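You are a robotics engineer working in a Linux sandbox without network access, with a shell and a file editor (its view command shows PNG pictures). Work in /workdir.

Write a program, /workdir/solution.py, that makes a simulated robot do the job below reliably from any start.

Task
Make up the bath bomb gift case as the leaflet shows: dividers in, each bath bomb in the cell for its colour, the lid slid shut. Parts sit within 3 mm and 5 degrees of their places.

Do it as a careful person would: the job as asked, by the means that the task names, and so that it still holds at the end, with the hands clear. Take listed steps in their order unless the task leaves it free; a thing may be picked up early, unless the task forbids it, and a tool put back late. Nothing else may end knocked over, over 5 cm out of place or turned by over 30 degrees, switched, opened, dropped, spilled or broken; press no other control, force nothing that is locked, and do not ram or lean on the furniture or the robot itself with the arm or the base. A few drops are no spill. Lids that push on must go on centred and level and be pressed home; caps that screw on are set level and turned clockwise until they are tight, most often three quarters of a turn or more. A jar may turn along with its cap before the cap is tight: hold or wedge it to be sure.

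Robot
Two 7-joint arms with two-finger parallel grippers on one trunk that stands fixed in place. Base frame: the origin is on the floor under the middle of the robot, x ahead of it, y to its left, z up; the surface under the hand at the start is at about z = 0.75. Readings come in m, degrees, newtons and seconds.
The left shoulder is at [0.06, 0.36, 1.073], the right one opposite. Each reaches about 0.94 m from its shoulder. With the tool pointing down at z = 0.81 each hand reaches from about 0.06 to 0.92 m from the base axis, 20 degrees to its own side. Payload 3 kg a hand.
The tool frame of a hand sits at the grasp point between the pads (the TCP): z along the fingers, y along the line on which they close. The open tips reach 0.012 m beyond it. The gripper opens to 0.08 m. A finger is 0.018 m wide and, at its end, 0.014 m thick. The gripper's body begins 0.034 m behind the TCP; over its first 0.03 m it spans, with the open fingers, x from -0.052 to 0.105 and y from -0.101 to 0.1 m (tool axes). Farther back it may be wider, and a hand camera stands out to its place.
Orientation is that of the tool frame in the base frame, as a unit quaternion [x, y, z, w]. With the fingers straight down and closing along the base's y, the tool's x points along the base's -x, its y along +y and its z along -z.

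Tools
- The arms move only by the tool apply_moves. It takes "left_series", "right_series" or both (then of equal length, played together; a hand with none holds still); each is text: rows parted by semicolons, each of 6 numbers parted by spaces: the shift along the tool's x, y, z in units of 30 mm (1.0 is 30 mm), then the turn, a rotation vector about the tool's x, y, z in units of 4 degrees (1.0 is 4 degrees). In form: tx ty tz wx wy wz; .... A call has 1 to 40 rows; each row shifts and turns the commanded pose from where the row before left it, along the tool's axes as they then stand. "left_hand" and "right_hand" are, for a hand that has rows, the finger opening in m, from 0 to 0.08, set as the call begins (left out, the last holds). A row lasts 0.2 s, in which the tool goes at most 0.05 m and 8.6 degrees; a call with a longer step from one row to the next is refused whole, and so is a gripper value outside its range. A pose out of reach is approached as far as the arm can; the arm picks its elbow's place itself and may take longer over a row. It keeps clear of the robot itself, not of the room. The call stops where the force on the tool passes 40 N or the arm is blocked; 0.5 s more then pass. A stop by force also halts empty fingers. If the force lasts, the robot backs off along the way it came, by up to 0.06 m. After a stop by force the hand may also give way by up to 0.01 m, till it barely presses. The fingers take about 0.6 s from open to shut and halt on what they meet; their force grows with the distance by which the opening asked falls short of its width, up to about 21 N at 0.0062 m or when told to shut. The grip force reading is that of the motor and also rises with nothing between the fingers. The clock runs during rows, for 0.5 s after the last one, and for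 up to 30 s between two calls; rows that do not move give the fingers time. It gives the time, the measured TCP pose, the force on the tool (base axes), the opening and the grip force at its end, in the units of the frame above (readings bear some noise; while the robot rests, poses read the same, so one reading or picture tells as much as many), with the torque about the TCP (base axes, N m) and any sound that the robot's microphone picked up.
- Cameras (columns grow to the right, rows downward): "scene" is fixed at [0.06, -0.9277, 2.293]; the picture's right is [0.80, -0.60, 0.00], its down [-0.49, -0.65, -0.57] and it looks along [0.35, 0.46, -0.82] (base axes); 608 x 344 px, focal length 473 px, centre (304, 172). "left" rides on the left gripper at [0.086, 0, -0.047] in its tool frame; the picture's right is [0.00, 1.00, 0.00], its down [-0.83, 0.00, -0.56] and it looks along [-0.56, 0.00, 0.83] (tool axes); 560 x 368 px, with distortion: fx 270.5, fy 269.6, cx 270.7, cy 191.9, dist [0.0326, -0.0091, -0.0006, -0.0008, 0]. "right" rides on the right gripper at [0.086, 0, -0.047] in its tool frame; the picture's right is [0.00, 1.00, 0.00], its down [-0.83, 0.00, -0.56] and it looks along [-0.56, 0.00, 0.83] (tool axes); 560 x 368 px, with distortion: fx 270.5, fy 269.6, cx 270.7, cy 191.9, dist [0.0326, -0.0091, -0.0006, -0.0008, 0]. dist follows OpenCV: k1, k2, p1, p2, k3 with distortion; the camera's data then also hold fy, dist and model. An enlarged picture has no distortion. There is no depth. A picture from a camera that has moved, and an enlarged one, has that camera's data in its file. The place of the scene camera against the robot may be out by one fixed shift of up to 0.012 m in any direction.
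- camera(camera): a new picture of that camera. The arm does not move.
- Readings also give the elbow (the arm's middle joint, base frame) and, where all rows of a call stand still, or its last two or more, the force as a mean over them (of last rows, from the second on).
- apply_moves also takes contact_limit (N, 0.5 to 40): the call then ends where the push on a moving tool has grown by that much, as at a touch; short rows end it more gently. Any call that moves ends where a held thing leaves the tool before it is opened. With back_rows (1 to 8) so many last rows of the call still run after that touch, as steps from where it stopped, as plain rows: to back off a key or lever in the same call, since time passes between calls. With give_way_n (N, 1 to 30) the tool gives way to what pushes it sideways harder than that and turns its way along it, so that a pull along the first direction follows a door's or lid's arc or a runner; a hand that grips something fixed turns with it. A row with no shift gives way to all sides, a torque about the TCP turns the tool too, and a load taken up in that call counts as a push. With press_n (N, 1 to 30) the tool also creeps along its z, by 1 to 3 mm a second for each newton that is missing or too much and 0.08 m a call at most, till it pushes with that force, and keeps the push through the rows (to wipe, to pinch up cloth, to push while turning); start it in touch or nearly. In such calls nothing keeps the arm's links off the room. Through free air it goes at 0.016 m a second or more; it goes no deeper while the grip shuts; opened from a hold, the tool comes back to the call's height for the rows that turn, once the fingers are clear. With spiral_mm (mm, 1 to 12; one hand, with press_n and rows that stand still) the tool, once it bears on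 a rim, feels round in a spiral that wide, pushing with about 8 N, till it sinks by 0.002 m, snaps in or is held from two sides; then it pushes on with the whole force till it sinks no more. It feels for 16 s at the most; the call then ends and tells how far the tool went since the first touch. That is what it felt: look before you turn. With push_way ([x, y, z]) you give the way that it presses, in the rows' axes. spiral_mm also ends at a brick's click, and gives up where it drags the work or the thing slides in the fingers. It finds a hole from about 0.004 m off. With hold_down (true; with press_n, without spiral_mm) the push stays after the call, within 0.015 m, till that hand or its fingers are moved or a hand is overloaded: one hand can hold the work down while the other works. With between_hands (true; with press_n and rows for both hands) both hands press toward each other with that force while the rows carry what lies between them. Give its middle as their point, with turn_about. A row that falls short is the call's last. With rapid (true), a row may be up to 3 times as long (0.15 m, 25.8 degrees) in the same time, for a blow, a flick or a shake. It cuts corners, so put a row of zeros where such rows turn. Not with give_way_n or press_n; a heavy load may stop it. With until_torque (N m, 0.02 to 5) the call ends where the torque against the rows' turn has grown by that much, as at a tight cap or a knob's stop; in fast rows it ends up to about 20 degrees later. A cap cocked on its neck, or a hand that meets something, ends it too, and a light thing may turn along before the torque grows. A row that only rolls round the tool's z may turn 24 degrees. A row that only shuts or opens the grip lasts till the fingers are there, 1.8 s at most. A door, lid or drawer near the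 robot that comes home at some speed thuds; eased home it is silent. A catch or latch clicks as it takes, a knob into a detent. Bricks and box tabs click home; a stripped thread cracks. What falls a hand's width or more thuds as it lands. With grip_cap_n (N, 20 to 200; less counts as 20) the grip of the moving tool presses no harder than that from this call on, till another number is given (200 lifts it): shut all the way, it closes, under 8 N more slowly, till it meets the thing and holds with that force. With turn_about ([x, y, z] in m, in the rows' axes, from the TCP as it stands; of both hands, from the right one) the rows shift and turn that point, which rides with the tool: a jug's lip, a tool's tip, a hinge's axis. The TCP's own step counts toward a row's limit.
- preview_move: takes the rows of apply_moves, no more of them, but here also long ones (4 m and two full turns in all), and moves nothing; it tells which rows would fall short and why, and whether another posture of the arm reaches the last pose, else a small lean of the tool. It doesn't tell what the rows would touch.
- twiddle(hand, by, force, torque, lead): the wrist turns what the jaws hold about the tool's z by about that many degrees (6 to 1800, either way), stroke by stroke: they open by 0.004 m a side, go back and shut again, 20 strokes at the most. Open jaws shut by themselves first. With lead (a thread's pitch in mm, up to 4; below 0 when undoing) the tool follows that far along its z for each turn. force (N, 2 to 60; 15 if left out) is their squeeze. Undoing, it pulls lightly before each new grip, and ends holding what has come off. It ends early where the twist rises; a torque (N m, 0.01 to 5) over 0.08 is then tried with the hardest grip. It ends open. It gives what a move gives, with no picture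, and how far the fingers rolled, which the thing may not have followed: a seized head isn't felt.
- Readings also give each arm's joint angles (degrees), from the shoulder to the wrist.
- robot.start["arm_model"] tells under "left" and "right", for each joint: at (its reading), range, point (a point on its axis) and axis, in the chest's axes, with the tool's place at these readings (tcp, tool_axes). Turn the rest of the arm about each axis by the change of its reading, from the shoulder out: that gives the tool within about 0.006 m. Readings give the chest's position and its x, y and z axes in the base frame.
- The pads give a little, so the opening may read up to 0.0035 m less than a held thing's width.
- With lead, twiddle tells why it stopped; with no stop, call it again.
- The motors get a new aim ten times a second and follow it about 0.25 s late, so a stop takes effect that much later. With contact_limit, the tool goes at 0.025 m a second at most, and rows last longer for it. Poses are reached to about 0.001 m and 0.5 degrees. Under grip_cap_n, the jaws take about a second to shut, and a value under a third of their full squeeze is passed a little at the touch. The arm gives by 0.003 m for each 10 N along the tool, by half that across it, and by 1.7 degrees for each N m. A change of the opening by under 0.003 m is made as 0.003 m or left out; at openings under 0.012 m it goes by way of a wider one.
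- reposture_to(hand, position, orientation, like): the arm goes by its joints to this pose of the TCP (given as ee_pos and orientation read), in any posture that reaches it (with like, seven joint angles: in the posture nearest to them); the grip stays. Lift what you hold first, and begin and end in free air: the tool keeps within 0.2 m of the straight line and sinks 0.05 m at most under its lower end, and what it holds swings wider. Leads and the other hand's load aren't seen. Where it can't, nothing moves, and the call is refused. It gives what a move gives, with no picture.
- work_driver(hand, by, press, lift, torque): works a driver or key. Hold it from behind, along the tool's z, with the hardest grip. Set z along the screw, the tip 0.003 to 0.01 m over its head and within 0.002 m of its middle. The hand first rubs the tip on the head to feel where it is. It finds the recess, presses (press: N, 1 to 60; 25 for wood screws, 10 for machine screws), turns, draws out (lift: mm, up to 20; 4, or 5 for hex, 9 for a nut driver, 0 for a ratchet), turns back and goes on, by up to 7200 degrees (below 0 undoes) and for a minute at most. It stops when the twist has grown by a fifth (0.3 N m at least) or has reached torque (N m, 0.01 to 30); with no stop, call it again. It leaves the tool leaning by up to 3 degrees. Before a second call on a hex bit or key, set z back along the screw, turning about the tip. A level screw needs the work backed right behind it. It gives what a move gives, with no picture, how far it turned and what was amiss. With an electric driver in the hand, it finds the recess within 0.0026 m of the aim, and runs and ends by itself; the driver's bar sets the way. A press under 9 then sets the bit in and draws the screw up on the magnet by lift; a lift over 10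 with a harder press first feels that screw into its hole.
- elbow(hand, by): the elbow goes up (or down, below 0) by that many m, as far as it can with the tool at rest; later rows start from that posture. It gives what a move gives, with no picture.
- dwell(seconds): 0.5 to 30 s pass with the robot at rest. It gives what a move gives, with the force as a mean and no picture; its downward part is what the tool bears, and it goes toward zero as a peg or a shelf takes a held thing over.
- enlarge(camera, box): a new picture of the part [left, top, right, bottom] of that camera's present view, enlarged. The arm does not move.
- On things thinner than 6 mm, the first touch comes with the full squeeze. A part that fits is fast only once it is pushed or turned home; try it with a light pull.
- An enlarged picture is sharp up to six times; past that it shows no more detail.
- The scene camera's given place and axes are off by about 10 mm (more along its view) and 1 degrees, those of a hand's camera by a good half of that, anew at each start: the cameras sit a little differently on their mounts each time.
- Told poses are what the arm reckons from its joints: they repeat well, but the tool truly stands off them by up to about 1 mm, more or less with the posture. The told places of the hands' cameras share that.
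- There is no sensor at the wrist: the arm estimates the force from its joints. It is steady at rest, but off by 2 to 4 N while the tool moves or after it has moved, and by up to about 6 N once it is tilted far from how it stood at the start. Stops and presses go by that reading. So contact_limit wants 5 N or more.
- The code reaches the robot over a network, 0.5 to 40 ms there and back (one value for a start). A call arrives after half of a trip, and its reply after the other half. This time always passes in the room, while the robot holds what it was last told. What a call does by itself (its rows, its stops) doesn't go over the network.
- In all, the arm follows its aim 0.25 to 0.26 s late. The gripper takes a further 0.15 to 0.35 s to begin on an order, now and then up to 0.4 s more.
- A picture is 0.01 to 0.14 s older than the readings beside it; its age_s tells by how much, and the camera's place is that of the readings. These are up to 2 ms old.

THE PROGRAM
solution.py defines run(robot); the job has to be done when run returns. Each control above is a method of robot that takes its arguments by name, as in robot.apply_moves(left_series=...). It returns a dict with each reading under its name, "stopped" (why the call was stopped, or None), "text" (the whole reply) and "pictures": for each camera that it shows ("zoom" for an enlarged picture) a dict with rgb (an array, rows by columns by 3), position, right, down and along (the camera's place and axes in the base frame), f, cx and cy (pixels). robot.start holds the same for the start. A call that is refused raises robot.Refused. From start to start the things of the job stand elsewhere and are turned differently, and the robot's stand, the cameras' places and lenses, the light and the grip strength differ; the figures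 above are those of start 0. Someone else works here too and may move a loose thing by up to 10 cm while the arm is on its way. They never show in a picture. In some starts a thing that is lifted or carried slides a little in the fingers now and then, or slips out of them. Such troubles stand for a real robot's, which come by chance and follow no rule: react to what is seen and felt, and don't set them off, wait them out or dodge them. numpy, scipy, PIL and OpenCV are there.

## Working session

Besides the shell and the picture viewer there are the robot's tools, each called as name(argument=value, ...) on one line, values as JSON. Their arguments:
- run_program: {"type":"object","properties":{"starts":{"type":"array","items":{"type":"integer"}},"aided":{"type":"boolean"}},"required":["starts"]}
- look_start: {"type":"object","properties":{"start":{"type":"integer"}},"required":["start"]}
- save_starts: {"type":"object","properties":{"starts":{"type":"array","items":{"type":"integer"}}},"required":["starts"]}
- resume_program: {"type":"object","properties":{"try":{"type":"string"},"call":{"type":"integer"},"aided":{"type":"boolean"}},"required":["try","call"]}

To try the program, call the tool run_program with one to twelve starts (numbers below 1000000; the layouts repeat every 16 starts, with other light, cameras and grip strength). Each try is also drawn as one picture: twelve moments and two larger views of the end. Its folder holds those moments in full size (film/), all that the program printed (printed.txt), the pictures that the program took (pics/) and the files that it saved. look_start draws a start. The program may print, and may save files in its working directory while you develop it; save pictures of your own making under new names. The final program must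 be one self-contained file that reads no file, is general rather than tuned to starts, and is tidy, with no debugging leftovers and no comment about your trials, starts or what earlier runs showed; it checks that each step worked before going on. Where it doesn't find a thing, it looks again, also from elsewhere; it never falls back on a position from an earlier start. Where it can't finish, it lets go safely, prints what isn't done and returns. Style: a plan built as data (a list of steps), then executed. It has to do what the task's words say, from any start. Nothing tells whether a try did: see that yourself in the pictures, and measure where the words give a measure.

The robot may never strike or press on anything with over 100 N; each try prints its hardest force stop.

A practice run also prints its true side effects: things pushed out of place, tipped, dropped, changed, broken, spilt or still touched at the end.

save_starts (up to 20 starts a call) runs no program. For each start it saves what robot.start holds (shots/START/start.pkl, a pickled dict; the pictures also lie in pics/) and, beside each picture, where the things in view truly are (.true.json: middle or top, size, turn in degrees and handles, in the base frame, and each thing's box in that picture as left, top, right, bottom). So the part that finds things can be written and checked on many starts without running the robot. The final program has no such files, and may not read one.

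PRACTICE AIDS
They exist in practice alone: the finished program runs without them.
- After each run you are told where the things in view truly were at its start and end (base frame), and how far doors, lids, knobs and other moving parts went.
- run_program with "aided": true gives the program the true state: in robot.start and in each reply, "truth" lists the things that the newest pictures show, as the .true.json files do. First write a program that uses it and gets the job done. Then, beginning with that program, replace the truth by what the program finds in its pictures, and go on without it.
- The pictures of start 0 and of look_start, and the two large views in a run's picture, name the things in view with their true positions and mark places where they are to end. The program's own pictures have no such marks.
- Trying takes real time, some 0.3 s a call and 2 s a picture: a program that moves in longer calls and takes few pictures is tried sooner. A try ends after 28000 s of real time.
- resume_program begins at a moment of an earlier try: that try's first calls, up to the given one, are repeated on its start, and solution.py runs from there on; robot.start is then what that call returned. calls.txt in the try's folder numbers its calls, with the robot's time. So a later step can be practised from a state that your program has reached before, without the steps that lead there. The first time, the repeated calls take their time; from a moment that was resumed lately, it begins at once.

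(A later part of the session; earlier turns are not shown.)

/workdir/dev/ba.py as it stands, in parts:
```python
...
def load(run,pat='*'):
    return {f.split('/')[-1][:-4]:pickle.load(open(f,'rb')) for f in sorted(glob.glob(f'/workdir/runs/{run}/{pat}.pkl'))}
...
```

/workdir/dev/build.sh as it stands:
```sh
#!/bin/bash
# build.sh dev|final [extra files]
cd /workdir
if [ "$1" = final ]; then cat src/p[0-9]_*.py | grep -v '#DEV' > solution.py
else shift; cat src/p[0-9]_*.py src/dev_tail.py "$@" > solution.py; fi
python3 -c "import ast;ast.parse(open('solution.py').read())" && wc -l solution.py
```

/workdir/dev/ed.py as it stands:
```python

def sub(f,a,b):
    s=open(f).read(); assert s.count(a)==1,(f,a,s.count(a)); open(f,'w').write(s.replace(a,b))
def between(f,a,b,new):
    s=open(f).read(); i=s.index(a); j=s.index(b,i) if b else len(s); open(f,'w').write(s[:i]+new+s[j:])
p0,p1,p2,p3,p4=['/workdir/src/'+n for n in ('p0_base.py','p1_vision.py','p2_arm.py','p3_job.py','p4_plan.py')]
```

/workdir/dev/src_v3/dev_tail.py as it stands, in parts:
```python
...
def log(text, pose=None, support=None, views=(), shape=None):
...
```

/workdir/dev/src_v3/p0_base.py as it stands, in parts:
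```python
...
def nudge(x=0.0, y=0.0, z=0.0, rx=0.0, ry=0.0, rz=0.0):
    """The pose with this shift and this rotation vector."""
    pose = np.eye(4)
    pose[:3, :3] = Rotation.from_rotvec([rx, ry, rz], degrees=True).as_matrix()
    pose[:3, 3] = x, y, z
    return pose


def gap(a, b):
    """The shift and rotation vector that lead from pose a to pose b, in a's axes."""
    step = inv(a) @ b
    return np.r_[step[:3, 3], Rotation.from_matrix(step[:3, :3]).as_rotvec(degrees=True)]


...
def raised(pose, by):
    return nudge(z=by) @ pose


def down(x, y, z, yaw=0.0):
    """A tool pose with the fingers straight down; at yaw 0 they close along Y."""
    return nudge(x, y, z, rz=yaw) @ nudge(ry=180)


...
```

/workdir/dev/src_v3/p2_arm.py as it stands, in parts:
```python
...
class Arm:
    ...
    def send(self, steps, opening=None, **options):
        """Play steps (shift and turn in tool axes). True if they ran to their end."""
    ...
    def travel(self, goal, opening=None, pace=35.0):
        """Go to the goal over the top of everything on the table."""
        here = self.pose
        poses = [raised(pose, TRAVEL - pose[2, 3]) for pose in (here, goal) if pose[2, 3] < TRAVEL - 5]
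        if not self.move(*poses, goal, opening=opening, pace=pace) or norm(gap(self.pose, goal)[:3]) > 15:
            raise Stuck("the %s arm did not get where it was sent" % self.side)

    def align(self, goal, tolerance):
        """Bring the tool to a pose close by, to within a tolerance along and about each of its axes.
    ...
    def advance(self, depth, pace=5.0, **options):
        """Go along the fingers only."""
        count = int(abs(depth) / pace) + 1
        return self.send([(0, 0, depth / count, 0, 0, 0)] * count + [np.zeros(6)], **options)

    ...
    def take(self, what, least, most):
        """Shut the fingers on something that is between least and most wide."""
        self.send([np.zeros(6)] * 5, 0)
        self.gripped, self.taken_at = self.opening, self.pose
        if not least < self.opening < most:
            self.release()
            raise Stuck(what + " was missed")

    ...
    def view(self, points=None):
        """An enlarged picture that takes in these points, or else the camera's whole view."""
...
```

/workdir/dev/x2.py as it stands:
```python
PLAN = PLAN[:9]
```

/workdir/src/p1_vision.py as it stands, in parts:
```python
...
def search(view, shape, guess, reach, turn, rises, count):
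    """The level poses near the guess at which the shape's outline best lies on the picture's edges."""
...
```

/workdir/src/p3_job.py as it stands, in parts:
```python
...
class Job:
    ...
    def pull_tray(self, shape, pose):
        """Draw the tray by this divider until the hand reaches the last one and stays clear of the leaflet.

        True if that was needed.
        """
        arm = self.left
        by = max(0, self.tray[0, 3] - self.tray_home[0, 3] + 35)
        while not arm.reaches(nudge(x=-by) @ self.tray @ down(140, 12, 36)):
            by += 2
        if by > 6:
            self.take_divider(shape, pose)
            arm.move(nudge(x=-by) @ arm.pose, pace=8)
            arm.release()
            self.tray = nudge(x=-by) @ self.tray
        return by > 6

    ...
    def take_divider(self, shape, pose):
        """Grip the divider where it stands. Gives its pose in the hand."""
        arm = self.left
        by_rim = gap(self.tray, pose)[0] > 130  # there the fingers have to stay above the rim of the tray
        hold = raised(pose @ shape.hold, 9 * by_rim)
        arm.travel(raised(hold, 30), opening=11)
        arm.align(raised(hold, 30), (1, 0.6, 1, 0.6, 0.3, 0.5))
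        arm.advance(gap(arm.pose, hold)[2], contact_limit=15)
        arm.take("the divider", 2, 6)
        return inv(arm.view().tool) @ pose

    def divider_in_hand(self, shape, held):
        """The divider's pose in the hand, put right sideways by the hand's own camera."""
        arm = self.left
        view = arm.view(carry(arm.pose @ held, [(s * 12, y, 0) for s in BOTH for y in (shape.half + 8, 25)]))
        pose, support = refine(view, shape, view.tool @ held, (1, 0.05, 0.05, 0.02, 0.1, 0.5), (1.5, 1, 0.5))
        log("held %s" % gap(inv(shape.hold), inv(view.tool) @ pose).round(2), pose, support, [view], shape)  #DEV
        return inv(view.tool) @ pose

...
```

```bash
cd /workdir; ls shots/0/pics start0/pics; python3 - <<'E'
import json
T=json.load(open('/workdir/shots/0/pics/000_scene.true.json'))
T=T if isinstance(T,list) else T.get('things',T)
for t in (T if isinstance(T,list) else T.values()): print(str(t)[:260])
E
python3 - <<'E'
import glob,re,numpy as np
A=[]
for r in sorted(glob.glob('/workdir/runs/02[246]*')):
    L=open(r+'/log.txt').read()
    t=[int(x) for x in re.findall(r'END .*bomb \[.*\] \S+ (\d+)',L)]
    if t: print(r[-11:],t)
E
```

```text
shots/0/pics:
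000_left.json
000_left.png
000_left.true.json
000_right.json
000_right.png
000_right.true.json
000_scene.json
000_scene.png
000_scene.true.json

start0/pics:
000_left.json
000_left.png
000_right.json
000_right.png
000_scene.json
000_scene.png
{'name': 'wooden gift case', 'centre': [0.753, -0.115, 0.781], 'size': [0.206, 0.188, 0.063], 'yaw': -90.0, 'tilt': 0, 'foot_top_z': [0.75, 0.813], 'box': [286, 142, 357, 204]}
{'name': 'long divider', 'centre': [0.769, 0.165, 0.77], 'size': [0.189, 0.004, 0.032], 'yaw': -90.0, 'tilt': 0, 'foot_top_z': [0.754, 0.786], 'box': [270, 116, 297, 147]}
{'name': 'short divider', 'centre': [0.825, 0.165, 0.77], 'size': [0.171, 0.004, 0.032], 'yaw': -90.0, 'tilt': 0, 'foot_top_z': [0.754, 0.786], 'box': [281, 111, 306, 140]}
{'name': 'long divider', 'centre': [0.741, 0.165, 0.77], 'size': [0.189, 0.004, 0.032], 'yaw': -90.0, 'tilt': 0, 'foot_top_z': [0.754, 0.786], 'box': [272, 126, 291, 151]}
{'name': 'short divider', 'centre': [0.797, 0.165, 0.77], 'size': [0.171, 0.004, 0.032], 'yaw': -90.0, 'tilt': 0, 'foot_top_z': [0.754, 0.786], 'box': [276, 114, 301, 143]}
{'name': 'pink bath bomb', 'centre': [0.585, -0.283, 0.78], 'size': [0.045, 0.045, 0.045], 'yaw': -90.0, 'tilt': 0, 'foot_top_z': [0.757, 0.802]}
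{'name': 'pink bath bomb', 'centre': [0.584, -0.349, 0.78], 'size': [0.045, 0.045, 0.045], 'yaw': -90.0, 'tilt': 0, 'foot_top_z': [0.757, 0.802]}
{'name': 'yellow bath bomb', 'centre': [0.584, -0.415, 0.78], 'size': [0.045, 0.045, 0.045], 'yaw': -90.0, 'tilt': 0, 'foot_top_z': [0.757, 0.802], 'box': [330, 248, 343, 260]}
{'name': 'blue bath bomb', 'centre': [0.651, -0.283, 0.78], 'size': [0.045, 0.045, 0.045], 'yaw': -90.0, 'tilt': 0, 'foot_top_z': [0.757, 0.803], 'box': [325, 212, 334, 223]}
{'name': 'yellow bath bomb', 'centre': [0.65, -0.349, 0.78], 'size': [0.045, 0.045, 0.045], 'yaw': -90.0, 'tilt': 0, 'foot_top_z': [0.757, 0.802], 'box': [334, 224, 345, 237]}
{'name': 'pink bath bomb', 'centre': [0.65, -0.415, 0.78], 'size': [0.045, 0.045, 0.045], 'yaw': -90.0, 'tilt': 0, 'foot_top_z': [0.757, 0.802], 'box': [344, 237, 357, 250]}
{'name': 'blue bath bomb', 'centre': [0.717, -0.283, 0.78], 'size': [0.045, 0.045, 0.045], 'yaw': -90.0, 'tilt': 0, 'foot_top_z': [0.757, 0.802], 'box': [335, 203, 347, 215]}
{'name': 'blue bath bomb', 'centre': [0.716, -0.415, 0.78], 'size': [0.045, 0.045, 0.045], 'yaw': 153.0, 'tilt': 8, 'foot_top_z': [0.753, 0.806], 'box': [358, 227, 371, 240]}
{'name': 'yellow bath bomb', 'centre': [0.689, -0.52, 0.772], 'size': [0.045, 0.045, 0.045], 'yaw': 134.0, 'tilt': 0, 'foot_top_z': [0.75, 0.795], 'box': [372, 254, 385, 267]}
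{'name': 'sliding lid', 'centre': [0.625, 0.168, 0.782], 'size': [0.201, 0.178, 0.02], 'yaw': -90.0, 'tilt': 0, 'foot_top_z': [0.772, 0.792], 'box': [224, 125, 285, 173]}
{'name': 'white kit tray', 'centre': [0.65, -0.349, 0.759], 'size': [0.215, 0.215, 0.018], 'yaw': -90.0, 'tilt': 0, 'foot_top_z': [0.75, 0.768], 'box': [300, 198, 380, 272]}
022_start34 [6, 7, 6, 6, 6, 6, 7, 7, 7]
022_start38 [1, 1, 1, 1, 0, 0, 0, 0, 0]
022_start40 [1, 1, 0, 0, 0, 1, 7, 1, 1]
022_start41 [3, 5, 2, 3, 2, 2, 2, 13, 2]
022_start44 [1, 2, 1, 1, 1, 1, 6, 1, 2]
022_start45 [0, 1, 1, 0, 1, 1, 1, 1, 1]
022_start46 [1, 0, 1, 1, 168, 1, 1, 0, 1]
022_start47 [0, 1, 0, 1, 0, 1, 1, 1, 1]
024_start34 [2, 1, 10, 0, 0, 1, 1, 0, 9]
024_start48 [4, 3, 1, 2, 8, 5, 4, 6, 0]
024_start49 [0, 0, 0, 0, 0, 1, 4, 1, 0]
024_start50 [1, 5, 0, 8, 1, 1, 1, 0, 9]
024_start51 [0, 1, 1, 1, 1, 1, 6, 1, 1]
024_start52 [1, 0, 1, 1, 0, 1, 8, 1, 1]
024_start53 [1, 1, 1, 1, 1, 2, 7, 1, 1]
024_start54 [1, 3, 2, 2, 0, 1, 0, 3, 2]
024_start55 [1, 4, 0, 0, 1, 0, 7, 1, 1]
024_start56 [1, 2, 1, 1, 1, 1, 7, 1, 1]
026_start16 [4, 10, 1, 1, 0, 1, 1, 8, 5]
026_start17 [0, 1, 0, 7, 0, 1, 1, 0, 1]
026_start20 [1, 1, 1, 0, 1, 1, 6, 1, 1]
026_start23 [1, 2, 1, 1, 1, 1, 6, 1, 1]
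026_start26 [4, 0, 1, 1, 1, 1, 2, 2, 3]
026_start31 [7, 6, 1, 2, 1, 2, 2, 1, 3]
```

```bash
cd /workdir; for r in runs/0[12]*; do [ -f $r/log.txt ] && grep -H STUCK $r/log.txt | sed 's#runs/##; s#/log.txt:STUCK##' | uniq -c | sed 's/  */ /g'; done | cut -c1-100 | tr '\n' ';' | fold -w 4000
```

```text
 1 014_start20 the case is not where it was; 1 016_start20 the divider is not in its holder; 1 016_start22 the left arm did not get where it was sent; 3 017_start20 the divider slid in the fingers or met something; 1 018_start20 the divider slid in the fingers or met something; 3 018_start20 the pink bomb is not where it was; 1 019_start22 the divider slid in the fingers or met something; 1 020_start26 the bomb was missed; 1 020_start27 the load slid in the fingers; 4 020_start27 the bomb was missed; 1 021_start32 the bomb is not in its cell; 1 021_start33 the divider met something on its way down; 1 021_start33 the bomb is not in its cell; 1 021_start34 the divider met something on its way down; 4 021_start34 the divider is not in its holder; 1 021_start35 the load slid in the fingers; 1 021_start36 the bomb is not in its cell; 1 021_start36 the load slid in the fingers; 1 021_start37 the bomb is not in its cell; 3 021_start38 the bomb is not in its cell; 5 021_start38 the lid is not seen in the hand; 1 021_start39 the bomb is not in its cell; 5 021_start40 the load slid in the fingers; 2 021_start41 the bomb is not in its cell; 1 021_start41 the lid is not seen in the hand; 2 021_start44 the bomb is not in its cell; 3 022_start34 the lid does not go into its grooves; 1 022_start41 the case is not where it was; 1 022_start41 the divider is not in its holder; 1 024_start34 the case is not where it was; 2 024_start34 the load slid in the fingers; 1 024_start49 the wall of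 the case was missed; 1 025_start16 the tray with the dividers and the lid was not found; 2 025_start16 the divider met something on its way down; 3 025_start16 the tray with the dividers and the lid was not found; 1 025_start20 the load slid in the fingers; 1 025_start23 the divider met something on its way down; 1 025_start26 the divider met something on its way down; 1 025_start31 the load slid in the fingers; 4 025_start31 the divider met something on its way down;
```

```bash
cd /workdir; for r in runs/0[12]*; do [ -f $r/log.txt ] && grep -H -P 'TRUTH in hand .*divider' $r/log.txt | python3 -c "
import sys,re
o=[]
for l in sys.stdin:
    m=re.search(r'\[(.*), (.*), (.*)\] (\d+)',l); x,y,z,t=map(float,m.groups())
    if z>11.5 or t>=3: o.append((x,z,t))
if o: print('$r'[5:],o[:8])"; done; ls runs/010_start16 runs/011_start24 | head -40 | tr '\n' ' '; for r in runs/01[01]*; do echo $r $(grep -i -c -e drop -e thud -e slip $r/printed.txt $r/calls.txt | tr '\n' ' ' | sed 's#runs/[^/]*/##g'); done
```

```text
014_start20 [(-21.0, 12.0, 0.0), (-21.0, 12.0, 0.0), (-21.0, 12.0, 0.0), (-21.0, 12.0, 0.0), (-21.0, 12.0, 0.0), (-21.0, 12.0, 0.0), (-21.0, 12.0, 0.0), (-21.0, 12.0, 0.0)]
016_start17 [(-23.0, 16.0, 1.0), (-13.0, 19.0, 1.0), (-13.0, 19.0, 7.0), (-13.0, 19.0, 0.0)]
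016_start18 [(-19.0, 12.0, 0.0), (-19.0, 12.0, 4.0), (-19.0, 12.0, 0.0), (-11.0, 12.0, 0.0), (-11.0, 11.0, 7.0), (-11.0, 13.0, 0.0)]
016_start20 [(-19.0, 13.0, 0.0), (-19.0, 13.0, 2.0), (-20.0, 13.0, 0.0)]
016_start22 [(-24.0, 11.0, 3.0), (-17.0, 15.0, 1.0)]
016_start26 [(-20.0, 12.0, 0.0), (-19.0, 12.0, 3.0), (-8.0, 16.0, 1.0), (-8.0, 16.0, 8.0), (-8.0, 17.0, 0.0)]
016_start27 [(-20.0, 25.0, 8.0), (-21.0, 23.0, 4.0), (-19.0, 10.0, 3.0), (-14.0, 12.0, 0.0), (-14.0, 12.0, 3.0), (-14.0, 12.0, 0.0)]
019_start22 [(-13.0, 12.0, 0.0), (-13.0, 17.0, 4.0)]
020_start27 [(-19.0, 27.0, 15.0), (-12.0, 12.0, 0.0)]
021_start32 [(-13.0, 12.0, 0.0), (-11.0, 12.0, 1.0)]
021_start33 [(-12.0, 15.0, 6.0), (-12.0, 16.0, 4.0), (-13.0, 14.0, 1.0)]
021_start35 [(-20.0, 21.0, 9.0)]
021_start36 [(-13.0, 12.0, 0.0)]
021_start37 [(-12.0, 12.0, 0.0)]
021_start39 [(-12.0, 14.0, 1.0)]
021_start40 [(-21.0, 18.0, 9.0), (-18.0, 25.0, 19.0)]
021_start41 [(-12.0, 12.0, 0.0)]
021_start44 [(-12.0, 12.0, 0.0)]
022_start40 [(-12.0, 12.0, 0.0)]
024_start34 [(-12.0, 12.0, 0.0), (-12.0, 15.0, 2.0), (-12.0, 12.0, 0.0), (-10.0, 24.0, 12.0)]
024_start50 [(-12.0, 12.0, 0.0)]
024_start52 [(-13.0, 12.0, 0.0)]
024_start53 [(-11.0, 12.0, 0.0)]
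025_start16 [(-24.0, -1.0, 8.0), (-24.0, -4.0, 14.0), (-23.0, -1.0, 8.0), (-23.0, -4.0, 15.0)]
025_start20 [(-12.0, 20.0, 10.0)]
025_start31 [(-21.0, 15.0, 8.0), (-21.0, 3.0, 3.0)]
026_start17 [(-13.0, 12.0, 0.0)]
runs/010_start16: bombs.pkl bombs.png bsurvey.pkl bsurvey.png calls.txt div.pkl div.png film film.png lc0.pkl lc0.png lc1.pkl lc1.png lc2.pkl lc2.png lc3.pkl lc3.png lid.pkl lid.png pics printed.txt rc0.pkl rc0.png rc1.pkl rc1.png solution.py survey.pkl survey.png tray.pkl tray.png truth.pkl  runs/011_start24: bombs.pkl bombs.png bsurvey.pkl bsurvey.png calls.txt div.pkl runs/010_start16 printed.txt:0 calls.txt:0
runs/010_start17 printed.txt:0 calls.txt:0
runs/010_start18 printed.txt:0 calls.txt:0
runs/010_start19 printed.txt:0 calls.txt:0
runs/010_start20 printed.txt:0 calls.txt:0
runs/010_start21 printed.txt:0 calls.txt:0
runs/010_start22 printed.txt:0 calls.txt:0
runs/010_start23 printed.txt:0 calls.txt:0
runs/011_start24 printed.txt:0 calls.txt:0
runs/011_start25 printed.txt:0 calls.txt:0
runs/011_start26 printed.txt:0 calls.txt:0
runs/011_start27 printed.txt:0 calls.txt:0
runs/011_start28 printed.txt:0 calls.txt:0
runs/011_start29 printed.txt:0 calls.txt:0
runs/011_start30 printed.txt:0 calls.txt:0
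runs/011_start31 printed.txt:0 calls.txt:0
```

```bash
cd /workdir; for r in runs/016*; do echo "## $r $(grep -c . $r/log.txt)"; grep -e 'END.*divider' $r/log.txt | sed 's/  */ /g' | cut -c5- | tr '\n' ';'; echo; done; grep -v align runs/016_start20/log.txt | sed -n '/fit the far long/,$p' | sed 's/  */ /g' | cut -c1-120 | head -60
```

```text
## runs/016_start16 228
long divider [ 78. 281. 20.] -90.0 0;short divider [134. 280. 20.] -90.0 0;long divider [ 50. 281. 20.] -90.0 0;short divider [105. 281. 20.] -91.0 0;
## runs/016_start17 219
long divider [ 44. 267. 20.] -92.0 0;short divider [100. 265. 20.] -92.0 0;long divider [ 16. 267. 20.] -92.0 0;short divider [ 72. 263. 20.] -92.0 0;
## runs/016_start18 226
long divider [ 45.3 247.2 20. ] -90.0 0;short divider [101.3 246.3 20. ] -90.0 0;long divider [ 17.3 245.7 20. ] -90.0 0;short divider [ 72.4 249.8 20. ] -89.0 0;
## runs/016_start20 172
long divider [114. 282. 20.] -91.0 0;short divider [168. 283. 20.] -91.0 4;long divider [ 85. 283. 20.] -91.0 0;short divider [140. 284. 20.] -91.0 4;
## runs/016_start21 247
long divider [ 77. 271. 20.] -89.0 0;short divider [132. 273. 20.] -89.0 0;long divider [ 48. 271. 20.] -89.0 0;short divider [104. 272. 20.] -89.0 0;
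## runs/016_start22 199
long divider [ 42.5 257.8 20. ] -88.0 0;short divider [ 99.5 258.8 20. ] -88.0 0;long divider [ 14.5 257.3 20. ] -88.0 0;short divider [ 0.5 -26. 7. ] -28.0 90;
## runs/016_start26 223
long divider [102. 261. 20.] -90.0 0;short divider [158. 262. 20.] -90.0 0;long divider [ 74. 261. 20.] -90.0 0;short divider [130. 260. 20.] -90.0 0;
## runs/016_start27 209
long divider [ 64.8 252.6 20. ] -89.0 0;short divider [120.6 247.8 20. ] -89.0 0;long divider [ 36.9 255.5 20. ] -90.0 0;short divider [ 92.6 249.7 20. ] -89.0 0;
```

```bash
cd /workdir; grep -v align runs/016_start22/log.txt | sed 's/  */ /g' | cut -c1-130 | tail -52 | head -40; echo; grep -v align runs/021_start34/log.txt | sed 's/  */ /g' | cut -c1-130 | grep -B16 -A8 -m1 'STUCK the divider met'; grep 'END.*divider' runs/021_start34/log.txt
```

```text
 mv l t=150.8 n=4 [641.9 235.6 812.7] yaw -88.1 F [0.1, -0.9, 0.1] open 11.4 0.2 
===== c
 mv l t=152.1 n=4 [619.6 243.5 858.4] yaw -89.0 F [-0.1, 0.2, -1.9] open 14.6 0.0 
divider [ 0.8 -1.2 -0.3 -0. -0. 0.9] [670.47 216.63 785.7 ] yaw 1.90 sup 0.82 #024
 mv l t=153.8 n=5 [670.1 228.8 801.3] yaw -88.2 F [-0.9, 0.1, 0.2] open 14.6 0.1 
 mv l t=155.5 n=6 [670. 229.1 778.2] yaw -88.2 F [-0.9, -0.1, 1.5] open 14.6 0.1 
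 mv l t=157.5 n=5 [669.9 229.1 778.2] yaw -88.2 F [-1.0, 0.0, 1.5] open 3.4 40.9 
 TRUTH in hand short divider [-13.0, -0.0, 8.0] 0
shot start short 0 [670.47 216.63 785.7 ] yaw 1.90 #025
 mv l t=160.3 n=11 [669.8 229.4 888.2] yaw -88.2 F [-1.3, -0.8, -1.6] open 3.4 40.7 
shot tray short 0 [670.38 217.03 895.9 ] yaw 1.90 #026
 mv l t=163.8 n=15 [583.8 -72.1 883.4] yaw -1.3 F [0.4, -2.9, 0.7] open 3.4 40.9 
 mv l t=164.9 n=3 [582.8 -70.7 866.5] yaw -0.7 F [-1.3, -1.9, 0.8] open 3.4 40.9 
shot case short 0 [595.43 -70.71 874.58] yaw 89.39 #027
 mv l t=169.3 n=19 [671.5 228.7 836.7] yaw -88.3 F [-0.9, -1.3, 1.0] open 3.4 40.4 
 mv l t=170.8 n=5 [669.3 228.5 837.3] yaw -88.4 F [-1.7, -1.5, -1.0] open 3.4 41.0 
 mv l t=173.1 n=6 [670.1 229.1 799.4] yaw -88.5 F [1.1, 0.6, 1.3] open 3.4 41.6 
 mv l t=174.7 n=5 [670.1 229.2 799.2] yaw -87.9 F [0.1, 0.8, 1.1] open 3.4 41.1 
 mv l t=176.2 n=5 [670.1 229.2 799.6] yaw -88.2 F [-1.1, 1.0, 0.9] open 3.4 40.9 
 mv l t=178.5 n=9 [670.2 229.2 778.2] yaw -88.3 F [0.1, 2.0, 2.1] open 3.4 41.3 
back [-0.1 -0.1 0.5 -0.1 -0. -0.1]
 mv l t=180.2 n=5 [670.3 229.2 778.2] yaw -88.3 F [-0.1, 1.9, 1.3] open 11.4 0.1 
 mv l t=181.6 n=4 [669.7 229. 812.7] yaw -88.3 F [-0.7, -0.8, -1.0] open 11.4 0.0 
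 mv l t=183.1 n=5 [619.5 244.5 858. ] yaw -88.7 F [1.2, -0.4, 1.1] open 14.6 0.0 
divider [ 1.2 -1.1 -0.4 0. -0. 1.1] [670.81 216.7 785.64] yaw 2.11 sup 0.81 #028
 mv l t=184.8 n=5 [669.9 228.2 810. ] yaw -88.1 F [0.2, 0.4, 1.7] open 14.6 0.1 
 mv l t=186.5 n=6 [670.7 230.8 786.7] yaw -88.1 F [0.0, -1.1, 1.1] open 14.6 0.0 
 mv l t=188.4 n=5 [670.2 231. 786.9] yaw -88.1 F [-0.3, -0.8, 1.1] open 3.1 41.1 
 TRUTH in hand short divider [-17.0, 0.0, 15.0] 1
shot start short 1 [670.81 216.7 785.64] yaw 2.11 #029
 mv l t=191.2 n=11 [670.6 230.9 896.3] yaw -88.1 F [-0.9, 1.6, -0.2] open 3.1 40.9 
shot tray short 1 [671.26 216.5 895.14] yaw 2.13 #030
 mv l t=194.5 n=15 [581.9 -70.6 883.6] yaw -1.3 F [1.4, 1.0, 0.7] open 0.0 32.1 STOP stopped in row 15 (left hand): the held thing
STUCK the left arm did not get where it was sent
 mv l t=198.4 n=17 [ 450.5 430.3 1079.2] yaw -0.1 F [-0.7, 0.9, -0.8] open 0.0 32.1 
END wooden gift case [ 0. -0. 31.] -91.0 0
END long divider [ 42.5 257.8 20. ] -88.0 0
END short divider [ 99.5 258.8 20. ] -88.0 0
END long divider [ 14.5 257.3 20. ] -88.0 0
END short divider [ 0.5 -26. 7. ] -28.0 90

 mv l t=143.4 n=5 [786.1 278.1 801.5] yaw -89.5 F [0.6, 0.3, 2.2] open 10.6 0.1 
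 mv l t=144.9 n=5 [786.1 278.2 801.9] yaw -89.5 F [-1.1, 0.1, 1.9] open 10.6 0.1 
 mv l t=146.9 n=7 [786.2 278.2 773.4] yaw -89.6 F [-0.3, 0.1, 2.8] open 10.7 0.8 
 mv l t=148.8 n=5 [786.2 278.2 773.6] yaw -89.5 F [-0.8, 0.1, 3.1] open 3.7 20.7 
 TRUTH in hand short divider [-13.0, -0.0, 4.0] 0
 mv l t=151.5 n=11 [785.8 277.9 889.9] yaw -89.5 F [1.2, -0.8, 0.6] open 3.7 21.0 
held [-0.53 -0.13 0.83 -0.11 -0.02 -0.02] [785.68 265.23 902.57] yaw 0.52 sup 0.94 #028
 mv l t=155.3 n=16 [681.2 -15.4 889.4] yaw -0.2 F [0.5, 0.8, 2.5] open 3.7 20.6 
see_case [694.18 15.07 750.34] yaw 0.27 sup 0.91 #029
 mv l t=156.8 n=4 [682.4 -15.3 838.9] yaw 0.8 F [0.3, -0.1, 0.4] open 3.7 21.0 
see_case [694.08 15.48 750.25] yaw 0.13 sup 0.88 #030
 mv l t=158.5 n=5 [682.2 -15.4 838.7] yaw 0.1 F [1.4, -0.5, 1.1] open 3.7 21.5 
 mv l t=161.3 n=11 [682. -15.5 810.2] yaw 0.1 F [0.1, 1.4, 2.4] open 3.7 21.2 
 mv l t=162.8 n=5 [681.8 -15.7 810.1] yaw 0.1 F [-0.4, 0.6, 1.4] open 3.7 21.4 
 mv l t=164.4 n=5 [681.7 -15.3 809.8] yaw 0.1 F [0.9, -0.9, 1.4] open 3.7 21.1 
 mv l t=167.0 n=11 [682.4 -15.2 790.5] yaw 0.1 F [0.0, 0.5, 2.3] open 3.7 21.0 STOP stopped in row 10 (left hand): the force on th
STUCK the divider met something on its way down
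 mv l t=169.7 n=11 [681.8 -15. 889.5] yaw 0.1 F [0.0, -0.2, 1.3] open 3.7 20.9 
 mv l t=174.1 n=19 [786.8 277.7 832.7] yaw -89.4 F [-0.3, 0.7, 1.8] open 3.7 20.9 
 mv l t=175.6 n=5 [785.7 277.3 832.8] yaw -89.8 F [-1.2, 0.5, 1.8] open 3.7 20.9 
 mv l t=177.2 n=5 [785.8 278.8 833. ] yaw -89.6 F [-0.4, 0.1, 2.4] open 3.7 21.1 
 mv l t=180.3 n=13 [786.1 278.6 773.8] yaw -89.6 F [-0.5, -0.3, 5.7] open 3.7 21.3 
 mv l t=181.8 n=4 [786.6 278.7 772.7] yaw -89.6 F [1.2, 0.3, 2.5] open 11.0 0.6 
 mv l t=183.2 n=4 [786. 278.6 812.5] yaw -89.6 F [-0.2, -0.7, 1.7] open 10.7 0.1 
===== fit the right short divider
END long divider [29.  1. 21.] -90.0 0
END short divider [ 93. 249.  20.] -90.0 7
END long divider [ 10. 249.  20.] -90.0 0
END short divider [-28.   8.  21.] -90.0 0
```

```bash
cd /workdir; python3 - <<'E'
exec(open('/workdir/dev/ed.py').read())
between(p3,'''        by_rim = gap''','''    def divider_in_hand''','''        by_rim = gap(self.tray, pose)[0] > 130
        hold = pose @ nudge(x=-1.0 * by_rim) @ shape.hold
        arm.travel(raised(hold, 30), opening=11)
        arm.align(raised(hold, 30), (1, 0.4, 1, 0.6, 0.3, 0.5))
        if by_rim:  # the far finger only passes the rim of the tray when it lies close to the divider
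            arm.advance(gap(arm.pose, hold)[2] - 11, contact_limit=15)
            arm.send([np.zeros(6)] * 5, 5)
        arm.advance(gap(arm.pose, hold)[2], pace=4, contact_limit=12)
        arm.take("the divider", 2, 6)
        offset = gap(arm.view().tool @ inv(shape.hold), pose)
        return inv(shape.hold) @ nudge(*offset * (0, 1, 1, 1, 0, 0))  # the pads centre it and set it straight

''')
sub(p3,'self.tray @ down(140, 12, 36)','self.tray @ down(148, 12, 36)')
E
dev/build.sh dev dev/x2.py
```

```text
1267 solution.py
```

run_program(starts=[26,17,23,24,34,29], aided=true)

```text
start 26: the program ran to its end; ended at 217 s after 181 calls; force stops 0; side effects: none; picture: runs/027_start26/film.png
truly, at the start (base frame, m): wooden gift case middle [0.802, -0.096, 0.781], turned -92.0 degrees; long divider middle [0.869, 0.165, 0.77], turned -90.0 degrees; short divider middle [0.925, 0.165, 0.77], turned -90.0 degrees; long divider middle [0.841, 0.165, 0.77], turned -90.0 degrees; short divider middle [0.897, 0.165, 0.77], turned -90.0 degrees; pink bath bomb middle [0.648, -0.281, 0.78], turned -89.0 degrees; pink bath bomb middle [0.649, -0.347, 0.78], turned -89.0 degrees; yellow bath bomb middle [0.651, -0.413, 0.78], turned -89.0 degrees; blue bath bomb middle [0.714, -0.28, 0.78], turned -89.0 degrees; yellow bath bomb middle [0.715, -0.346, 0.78], turned -89.0 degrees; pink bath bomb middle [0.725, -0.493, 0.772], turned -154.0 degrees; blue bath bomb middle [0.78, -0.278, 0.78], turned -89.0 degrees; blue bath bomb middle [0.781, -0.344, 0.78], turned -89.0 degrees; yellow bath bomb middle [0.849, -0.512, 0.772], turned 169.0 degrees; sliding lid middle [0.725, 0.168, 0.782], turned -90.0 degrees; grey kit tray middle [0.785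, 0.165, 0.761], turned -90.0 degrees
truly, at the end (base frame, m): wooden gift case middle [0.674, -0.095, 0.781], turned -90.0 degrees; long divider middle [0.646, -0.095, 0.771], turned -90.0 degrees; short divider middle [0.674, -0.064, 0.771], turned 0.0 degrees; long divider middle [0.702, -0.095, 0.771], turned -90.0 degrees; short divider middle [0.674, -0.126, 0.771], turned 0.0 degrees; pink bath bomb middle [0.648, -0.281, 0.78], turned -89.0 degrees; pink bath bomb middle [0.649, -0.347, 0.78], turned -89.0 degrees; yellow bath bomb middle [0.651, -0.413, 0.78], turned -89.0 degrees; blue bath bomb middle [0.714, -0.28, 0.78], turned -89.0 degrees; yellow bath bomb middle [0.715, -0.346, 0.78], turned -89.0 degrees; pink bath bomb middle [0.725, -0.493, 0.772], turned -154.0 degrees; blue bath bomb middle [0.78, -0.278, 0.78], turned -89.0 degrees; blue bath bomb middle [0.781, -0.344, 0.78], turned -89.0 degrees; yellow bath bomb middle [0.849, -0.512, 0.772], turned 169.0 degrees; sliding lid middle [0.622, 0.167, 0.782], turned -90.0 degrees; white kit tray middle [0.715, -0.346, 0.759], turned -89.0 degrees

start 17: the program ran to its end; ended at 220 s after 187 calls; force stops 0; side effects: none; picture: runs/027_start17/film.png
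truly, at the start (base frame, m): wooden gift case middle [0.662, 0.092, 0.781], turned -92.0 degrees; long divider middle [0.716, 0.358, 0.77], turned -93.0 degrees; short divider middle [0.771, 0.355, 0.77], turned -93.0 degrees; long divider middle [0.688, 0.359, 0.77], turned -93.0 degrees; short divider middle [0.743, 0.357, 0.77], turned -93.0 degrees; pink bath bomb middle [0.513, -0.076, 0.78], turned -92.0 degrees; pink bath bomb middle [0.511, -0.142, 0.78], turned -92.0 degrees; yellow bath bomb middle [0.508, -0.208, 0.78], turned -92.0 degrees; blue bath bomb middle [0.579, -0.078, 0.78], turned -92.0 degrees; yellow bath bomb middle [0.576, -0.144, 0.78], turned -92.0 degrees; pink bath bomb middle [0.567, -0.289, 0.772], turned -28.0 degrees; blue bath bomb middle [0.645, -0.081, 0.78], turned -92.0 degrees; blue bath bomb middle [0.642, -0.147, 0.78], turned -92.0 degrees; yellow bath bomb middle [0.64, -0.213, 0.78], turned -92.0 degrees; sliding lid middle [0.572, 0.367, 0.782], turned -93.0 degrees; grey kit tray middle [0.632, 0.362, 0.761], turned -93.0 degrees
truly, at the end (base frame, m): wooden gift case middle [0.637, 0.093, 0.781], turned -90.0 degrees; long divider middle [0.609, 0.093, 0.771], turned -90.0 degrees; short divider middle [0.638, 0.124, 0.771], turned 0.0 degrees; long divider middle [0.666, 0.093, 0.771], turned -90.0 degrees; short divider middle [0.638, 0.062, 0.771], turned 0.0 degrees; pink bath bomb middle [0.513, -0.076, 0.78], turned -92.0 degrees; pink bath bomb middle [0.511, -0.142, 0.78], turned -92.0 degrees; yellow bath bomb middle [0.508, -0.208, 0.78], turned -92.0 degrees; blue bath bomb middle [0.579, -0.078, 0.78], turned -92.0 degrees; yellow bath bomb middle [0.576, -0.144, 0.78], turned -92.0 degrees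; pink bath bomb middle [0.567, -0.289, 0.772], turned -28.0 degrees; blue bath bomb middle [0.645, -0.081, 0.78], turned -92.0 degrees; blue bath bomb middle [0.642, -0.147, 0.78], turned -92.0 degrees; yellow bath bomb middle [0.64, -0.213, 0.78], turned -92.0 degrees; sliding lid middle [0.538, 0.367, 0.782], turned -93.0 degrees; grey kit tray middle [0.597, 0.362, 0.761], turned -92.0 degrees

start 23: the program ran to its end; ended at 231 s after 191 calls; force stops 0; side effects: none; picture: runs/027_start23/film.png
truly, at the start (base frame, m): wooden gift case middle [0.724, 0.069, 0.781], turned -75.0 degrees; long divider middle [0.767, 0.352, 0.77], turned -87.0 degrees; short divider middle [0.823, 0.355, 0.77], turned -87.0 degrees; long divider middle [0.739, 0.351, 0.77], turned -87.0 degrees; short divider middle [0.795, 0.354, 0.77], turned -87.0 degrees; pink bath bomb middle [0.579, -0.134, 0.78], turned -90.0 degrees; pink bath bomb middle [0.579, -0.2, 0.78], turned -90.0 degrees; yellow bath bomb middle [0.579, -0.266, 0.78], turned -90.0 degrees; blue bath bomb middle [0.645, -0.134, 0.78], turned -90.0 degrees; yellow bath bomb middle [0.645, -0.2, 0.78], turned -90.0 degrees; pink bath bomb middle [0.645, -0.266, 0.78], turned -90.0 degrees; blue bath bomb middle [0.711, -0.134, 0.78], turned -90.0 degrees; blue bath bomb middle [0.689, -0.369, 0.772], turned 100.0 degrees; yellow bath bomb middle [0.711, -0.266, 0.78], turned -90.0 degrees; sliding lid middle [0.623, 0.347, 0.782], turned -87.0 degrees; white kit tray middle [0.645, -0.2, 0.759], turned -90.0 degrees
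truly, at the end (base frame, m): wooden gift case middle [0.655, 0.07, 0.781], turned -90.0 degrees; long divider middle [0.627, 0.07, 0.771], turned -90.0 degrees; short divider middle [0.655, 0.102, 0.771], turned 0.0 degrees; long divider middle [0.683, 0.07, 0.771], turned -90.0 degrees; short divider middle [0.655, 0.038, 0.771], turned 0.0 degrees; pink bath bomb middle [0.579, -0.134, 0.78], turned -90.0 degrees; pink bath bomb middle [0.579, -0.2, 0.78], turned -90.0 degrees; yellow bath bomb middle [0.579, -0.266, 0.78], turned -90.0 degrees; blue bath bomb middle [0.645, -0.134, 0.78], turned -90.0 degrees; yellow bath bomb middle [0.645, -0.2, 0.78], turned -90.0 degrees; pink bath bomb middle [0.645, -0.266, 0.78], turned -90.0 degrees; blue bath bomb middle [0.711, -0.134, 0.78], turned -90.0 degrees; blue bath bomb middle [0.689, -0.369, 0.772], turned 100.0 degrees; yellow bath bomb middle [0.711, -0.266, 0.78], turned -90.0 degrees; sliding lid middle [0.589, 0.346, 0.782], turned -87.0 degrees; grey kit tray middle [0.649, 0.347, 0.761], turned -87.0 degrees

start 24: the program ran to its end; ended at 234 s after 199 calls; force stops 0; side effects: none; picture: runs/027_start24/film.png
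truly, at the start (base frame, m): wooden gift case middle [0.781, 0.014, 0.781], turned -90.0 degrees; long divider middle [0.817, 0.261, 0.77], turned -89.0 degrees; short divider middle [0.873, 0.262, 0.77], turned -89.0 degrees; long divider middle [0.789, 0.261, 0.77], turned -89.0 degrees; short divider middle [0.845, 0.261, 0.77], turned -89.0 degrees; pink bath bomb middle [0.619, -0.164, 0.78], turned -91.0 degrees; pink bath bomb middle [0.618, -0.23, 0.78], turned -91.0 degrees; yellow bath bomb middle [0.618, -0.296, 0.78], turned -91.0 degrees; blue bath bomb middle [0.685, -0.164, 0.78], turned -91.0 degrees; yellow bath bomb middle [0.68, -0.418, 0.772], turned -125.0 degrees; pink bath bomb middle [0.798, -0.415, 0.772], turned 44.0 degrees; blue bath bomb middle [0.751, -0.165, 0.78], turned -91.0 degrees; blue bath bomb middle [0.75, -0.231, 0.78], turned -91.0 degrees; yellow bath bomb middle [0.75, -0.297, 0.78], turned -91.0 degrees; sliding lid middle [0.673, 0.261, 0.782], turned -89.0 degrees; white kit tray middle [0.684, -0.23, 0.759], turned -91.0 degrees
truly, at the end (base frame, m): wooden gift case middle [0.695, 0.015, 0.781], turned -89.0 degrees; long divider middle [0.667, 0.015, 0.771], turned -89.0 degrees; short divider middle [0.695, 0.046, 0.771], turned 1.0 degrees; long divider middle [0.724, 0.015, 0.771], turned -89.0 degrees; short divider middle [0.696, -0.016, 0.771], turned 1.0 degrees; pink bath bomb middle [0.619, -0.164, 0.78], turned -91.0 degrees; pink bath bomb middle [0.618, -0.23, 0.78], turned -91.0 degrees; yellow bath bomb middle [0.618, -0.296, 0.78], turned -91.0 degrees; blue bath bomb middle [0.685, -0.164, 0.78], turned -91.0 degrees; yellow bath bomb middle [0.68, -0.418, 0.772], turned -125.0 degrees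; pink bath bomb middle [0.798, -0.415, 0.772], turned 44.0 degrees; blue bath bomb middle [0.751, -0.165, 0.78], turned -91.0 degrees; blue bath bomb middle [0.75, -0.231, 0.78], turned -91.0 degrees; yellow bath bomb middle [0.75, -0.297, 0.78], turned -91.0 degrees; sliding lid middle [0.638, 0.261, 0.782], turned -89.0 degrees; grey kit tray middle [0.698, 0.26, 0.761], turned -89.0 degrees

start 34: the program ran to its end; ended at 226 s after 191 calls; force stops 0; side effects: none; picture: runs/027_start34/film.png
truly, at the start (base frame, m): wooden gift case middle [0.76, 0.016, 0.781], turned -88.0 degrees; long divider middle [0.769, 0.265, 0.77], turned -90.0 degrees; short divider middle [0.825, 0.265, 0.77], turned -90.0 degrees; long divider middle [0.741, 0.265, 0.77], turned -90.0 degrees; short divider middle [0.797, 0.265, 0.77], turned -90.0 degrees; pink bath bomb middle [0.603, -0.179, 0.78], turned -89.0 degrees; pink bath bomb middle [0.605, -0.245, 0.78], turned -89.0 degrees; yellow bath bomb middle [0.606, -0.31, 0.78], turned -89.0 degrees; blue bath bomb middle [0.669, -0.177, 0.78], turned -89.0 degrees; yellow bath bomb middle [0.616, -0.412, 0.772], turned 32.0 degrees; pink bath bomb middle [0.734, -0.409, 0.772], turned -75.0 degrees; blue bath bomb middle [0.735, -0.175, 0.78], turned -89.0 degrees; blue bath bomb middle [0.737, -0.241, 0.78], turned -89.0 degrees; yellow bath bomb middle [0.738, -0.307, 0.78], turned -89.0 degrees; sliding lid middle [0.625, 0.267, 0.782], turned -90.0 degrees; white kit tray middle [0.671, -0.243, 0.759], turned -89.0 degrees
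truly, at the end (base frame, m): wooden gift case middle [0.694, 0.017, 0.781], turned -90.0 degrees; long divider middle [0.666, 0.017, 0.771], turned -90.0 degrees; short divider middle [0.694, 0.048, 0.771], turned 0.0 degrees; long divider middle [0.722, 0.017, 0.771], turned -90.0 degrees; short divider middle [0.694, -0.015, 0.771], turned 0.0 degrees; pink bath bomb middle [0.603, -0.179, 0.78], turned -89.0 degrees; pink bath bomb middle [0.605, -0.245, 0.78], turned -89.0 degrees; yellow bath bomb middle [0.606, -0.31, 0.78], turned -89.0 degrees; blue bath bomb middle [0.669, -0.177, 0.78], turned -89.0 degrees; yellow bath bomb middle [0.616, -0.412, 0.772], turned 32.0 degrees; pink bath bomb middle [0.734, -0.409, 0.772], turned -75.0 degrees; blue bath bomb middle [0.735, -0.175, 0.78], turned -89.0 degrees; blue bath bomb middle [0.737, -0.241, 0.78], turned -89.0 degrees; yellow bath bomb middle [0.738, -0.307, 0.78], turned -89.0 degrees; sliding lid middle [0.591, 0.267, 0.782], turned -90.0 degrees; grey kit tray middle [0.651, 0.264, 0.761], turned -90.0 degrees

start 29: the program ran to its end; ended at 197 s after 171 calls; force stops 0; side effects: none; picture: runs/027_start29/film.png
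truly, at the start (base frame, m): wooden gift case middle [0.59, 0.109, 0.781], turned -89.0 degrees; long divider middle [0.665, 0.368, 0.77], turned -89.0 degrees; short divider middle [0.721, 0.369, 0.77], turned -89.0 degrees; long divider middle [0.637, 0.367, 0.77], turned -89.0 degrees; short divider middle [0.693, 0.368, 0.77], turned -89.0 degrees; pink bath bomb middle [0.478, -0.07, 0.78], turned -88.0 degrees; pink bath bomb middle [0.48, -0.136, 0.78], turned -88.0 degrees; yellow bath bomb middle [0.482, -0.202, 0.78], turned -88.0 degrees; blue bath bomb middle [0.544, -0.068, 0.78], turned -88.0 degrees; yellow bath bomb middle [0.511, -0.302, 0.772], turned -73.0 degrees; pink bath bomb middle [0.548, -0.2, 0.78], turned -88.0 degrees; blue bath bomb middle [0.61, -0.066, 0.78], turned -88.0 degrees; blue bath bomb middle [0.612, -0.132, 0.78], turned -88.0 degrees; yellow bath bomb middle [0.608, -0.318, 0.772], turned -43.0 degrees; sliding lid middle [0.521, 0.367, 0.782], turned -89.0 degrees; grey kit tray middle [0.581, 0.366, 0.761], turned -89.0 degrees
truly, at the end (base frame, m): wooden gift case middle [0.59, 0.11, 0.781], turned -89.0 degrees; long divider middle [0.562, 0.11, 0.771], turned -89.0 degrees; short divider middle [0.59, 0.141, 0.771], turned 1.0 degrees; long divider middle [0.618, 0.11, 0.771], turned -89.0 degrees; short divider middle [0.591, 0.078, 0.771], turned 1.0 degrees; pink bath bomb middle [0.478, -0.07, 0.78], turned -88.0 degrees; pink bath bomb middle [0.48, -0.136, 0.78], turned -88.0 degrees; yellow bath bomb middle [0.482, -0.202, 0.78], turned -88.0 degrees; blue bath bomb middle [0.544, -0.068, 0.78], turned -88.0 degrees; yellow bath bomb middle [0.511, -0.302, 0.772], turned -73.0 degrees; pink bath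 bomb middle [0.548, -0.2, 0.78], turned -88.0 degrees; blue bath bomb middle [0.61, -0.066, 0.78], turned -88.0 degrees; blue bath bomb middle [0.612, -0.132, 0.78], turned -88.0 degrees; yellow bath bomb middle [0.608, -0.318, 0.772], turned -43.0 degrees; sliding lid middle [0.487, 0.366, 0.782], turned -88.0 degrees; grey kit tray middle [0.547, 0.365, 0.761], turned -88.0 degrees
```

```bash
cd /workdir; for r in runs/027*; do echo $r aligns $(grep -c align $r/log.txt); grep -e STOP -e STUCK $r/log.txt | cut -c1-100;  sed -n '/fit the left short/,$p' $r/log.txt | grep -v '^ *align' | grep -B5 '^held' | grep -v TRUTH | sed 's/  */ /g' | cut -c1-90 | sed -n '1,2p;5p'; grep 'in case' $r/log.txt | cut -c9-20 | tr '\n' ' '; echo; done
```

```text
runs/027_start17 aligns 38
 mv l t=182.5 n=5 [737.4 367.4 782.9] yaw -92.9 F [1.5, -1.2, 0.1] open 10.9 0.1 
 mv l t=184.2 n=5 [737.4 367.4 783. ] yaw -92.9 F [1.5, -1.1, 0.1] open 3.8 0.0 
 mv l t=189.9 n=11 [736.3 367.9 890. ] yaw -92.9 F [0.4, -1.9, -0.9] open 3.5 44.7 
[2.1 0.2] [6 [-0.  1.] [6 [-0.3 -0.2]  [0.3 0.9] [6 [1.3 0.6] [6 
runs/027_start23 aligns 40
 mv l t=187.5 n=5 [788. 367.2 783. ] yaw -86.4 F [0.2, 1.3, 2.4] open 11.0 0.0 
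 mv l t=189.2 n=5 [788. 367.2 783. ] yaw -86.4 F [0.3, 1.2, 2.4] open 4.1 0.1 
 mv l t=195.1 n=11 [787.1 366.9 889.7] yaw -86.4 F [-0.1, 0.0, -0.2] open 3.6 27.1 
[2.3 0.5] [6 [1.1 0.9] [6 [0.2 1.1] [6 [1.  0.5] [6 [-1.4  0.1]  
runs/027_start24 aligns 46
 mv l t=198.8 n=5 [837.2 277. 783.4] yaw -88.4 F [-0.2, 0.6, 0.7] open 10.9 0.1 
 mv l t=200.5 n=5 [837.3 277. 783.5] yaw -88.4 F [0.7, 0.7, 0.7] open 4.0 0.4 
 mv l t=206.4 n=11 [837.2 277.1 889.8] yaw -88.4 F [0.5, -0.6, 0.7] open 3.4 41.5 
[0.9 0.9] [7 [-0.6  0.4]  [-0.7  1. ]  [0.  0.7] [6 
runs/027_start26 aligns 37
 mv l t=186.1 n=5 [821.7 178.3 782.8] yaw -89.6 F [0.0, -0.2, 0.7] open 11.1 0.1 
 mv l t=188.1 n=5 [821.7 178.3 782.8] yaw -89.6 F [0.0, -0.3, 0.7] open 4.0 0.4 
 mv l t=193.8 n=11 [821.5 178.1 890.5] yaw -89.6 F [-0.7, 0.7, 0.4] open 3.6 27.6 
[0.  0.7] [7 [1.3 0.6] [6 [0.7 0.3] [  [-1.   0.2]  
runs/027_start29 aligns 37
 mv l t=164.4 n=5 [685.8 381.5 783.4] yaw -88.5 F [-1.0, -1.1, -2.4] open 10.9 0.1 
 mv l t=166.1 n=5 [685.8 381.5 783.4] yaw -88.5 F [-1.0, -1.1, -2.5] open 4.2 0.9 
 mv l t=172.1 n=11 [685.4 382.2 889.7] yaw -88.5 F [-1.9, -1.3, -2.2] open 3.8 29.4 
[-0.3  1.1]  [-1.   1.4]  [1.  1.3] [5 [0.8 1.1] [5 
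runs/027_start34 aligns 40
 mv l t=191.0 n=5 [789.5 277.1 783.2] yaw -89.4 F [-1.0, 1.2, 3.5] open 11.0 0.0 
 mv l t=192.7 n=5 [789.6 277.1 783.2] yaw -89.4 F [-0.8, 1.3, 3.6] open 4.1 0.4 
 mv l t=198.7 n=11 [789.5 277.2 889.7] yaw -89.4 F [0.3, 1.0, -0.2] open 3.7 21.1 
[-0.5  1.6]  [1.5 2.2] [6 [1.1 2. ] [6 [0.  0.9] [6 [1.1 0.6] [6 
```

```bash
cd /workdir; for r in runs/027*; do grep '^held' $r/log.txt | sed 's/  */ /g' | sed 's/\] \[.*sup/] /' | cut -c6-55 | tr '\n' ' '; echo; done; grep -h 'TRUTH in hand' runs/027*/log.txt | sort | uniq -c | sed 's/  */ /g'
```

```text
[ 0. -0.49 -0.77 0. -0. 0.02]  0.82 #016 [ 0. -0.12 0.27 -0.13 0. -0. ]  0.80 #024 [-0.02 0.82 0.07 0.16 -0. -0.01]  0.80 #030 [-0.02 0.93 -0.05 0.38 -0. 0.02]  0.71 #036 
[-0.05 0.51 -0.62 -0.12 -0. -0. ]  0.84 #016 [-0.05 0.53 -0.16 -0.24 -0. -0.04]  0.82 #024 [-0.04 -0.32 0.61 -0.14 -0. -0. ]  0.79 #030 [-0.02 0.29 0.49 -0.05 -0. -0.02]  0.81 #036 
[-0.46 0.81 -0.41 0.27 -0. 0.17]  0.84 #016 [-0.47 1.19 -0.21 0.01 0. 0.17]  0.86 #022 [-0.49 -0.23 -0.29 0.26 -0. 0.14]  0.80 #028 [-0.49 -0.41 0.35 0.09 0. 0.17]  0.91 #034 
[ 0.23 0.09 -0.03 -0.21 -0. -0.01]  0.79 #016 [ 0.24 0.71 -0.22 0.08 -0. -0.02]  0.82 #022 [ 0.25 0.34 -0.07 0.03 -0. -0.03]  0.75 #028 [ 0.25 -0.58 -0.48 -0.1 -0. -0.02]  0.79 #034 
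[ 0.04 0.24 -0.9 -0.24 0. 0.03]  0.81 #014 [ 0.02 -0.14 0.01 0.27 0. 0.01]  0.81 #020 [ 0.04 0.08 -0.1 0.01 0. 0.02]  0.78 #026 [ 0.01 0.67 0.05 -0.13 0. 0.05]  0.80 #032 
[-0.1 0.48 1.71 0.22 -0. 0.02]  0.82 #016 [-0.1 0.74 0.57 -0.33 0. 0.02]  0.83 #022 [-0.12 0.74 -0.1 -0.03 0. 0.02]  0.83 #030 [-0.1 1.05 0.51 0.18 -0. 0.01]  0.91 #036 
 1 TRUTH in hand long divider [-20.0, 0.0, 0.0] 0
 1 TRUTH in hand long divider [-20.0, 0.0, 2.0] 0
 1 TRUTH in hand long divider [-21.0, -0.0, 1.0] 0
 5 TRUTH in hand long divider [-21.0, -0.0, 2.0] 0
 1 TRUTH in hand long divider [-21.0, -1.0, 3.0] 0
 1 TRUTH in hand long divider [-23.0, 0.0, 2.0] 0
 4 TRUTH in hand short divider [-12.0, -0.0, 2.0] 0
 1 TRUTH in hand short divider [-13.0, -0.0, 2.0] 0
 1 TRUTH in hand short divider [-14.0, 0.0, 1.0] 1
```

```bash
cd /workdir; python3 - <<'E'
import cv2,glob,numpy as np,json
ims=[]
for s in list(range(16))+[42,1010,500003]:
    d=f'shots/{s}/pics/000_scene'
    T=json.load(open(d+'.true.json')); T=T if isinstance(T,list) else T.get('things',T)
    im=cv2.imread(d+'.png')
    c=[t for t in T if 'case' in t['name']]
    b=c[0].get('box',[286,142,357,204]) if c else [286,142,357,204]
    x,y=(b[0]+b[2])//2+70,(b[1]+b[3])//2-50
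    y=max(y,60)
    cr=cv2.resize(im[y-60:y+60,x-60:x+60],None,fx=2.2,fy=2.2,interpolation=cv2.INTER_CUBIC)
    cv2.putText(cr,str(s),(3,14),0,0.5,(0,255,255),1); ims.append(cr)
ims.append(np.zeros_like(ims[0]))
cv2.imwrite('v/a.png',np.vstack([np.hstack(ims[i:i+5]) for i in range(0,20,5)]))
E
```

```text
(no output)
```

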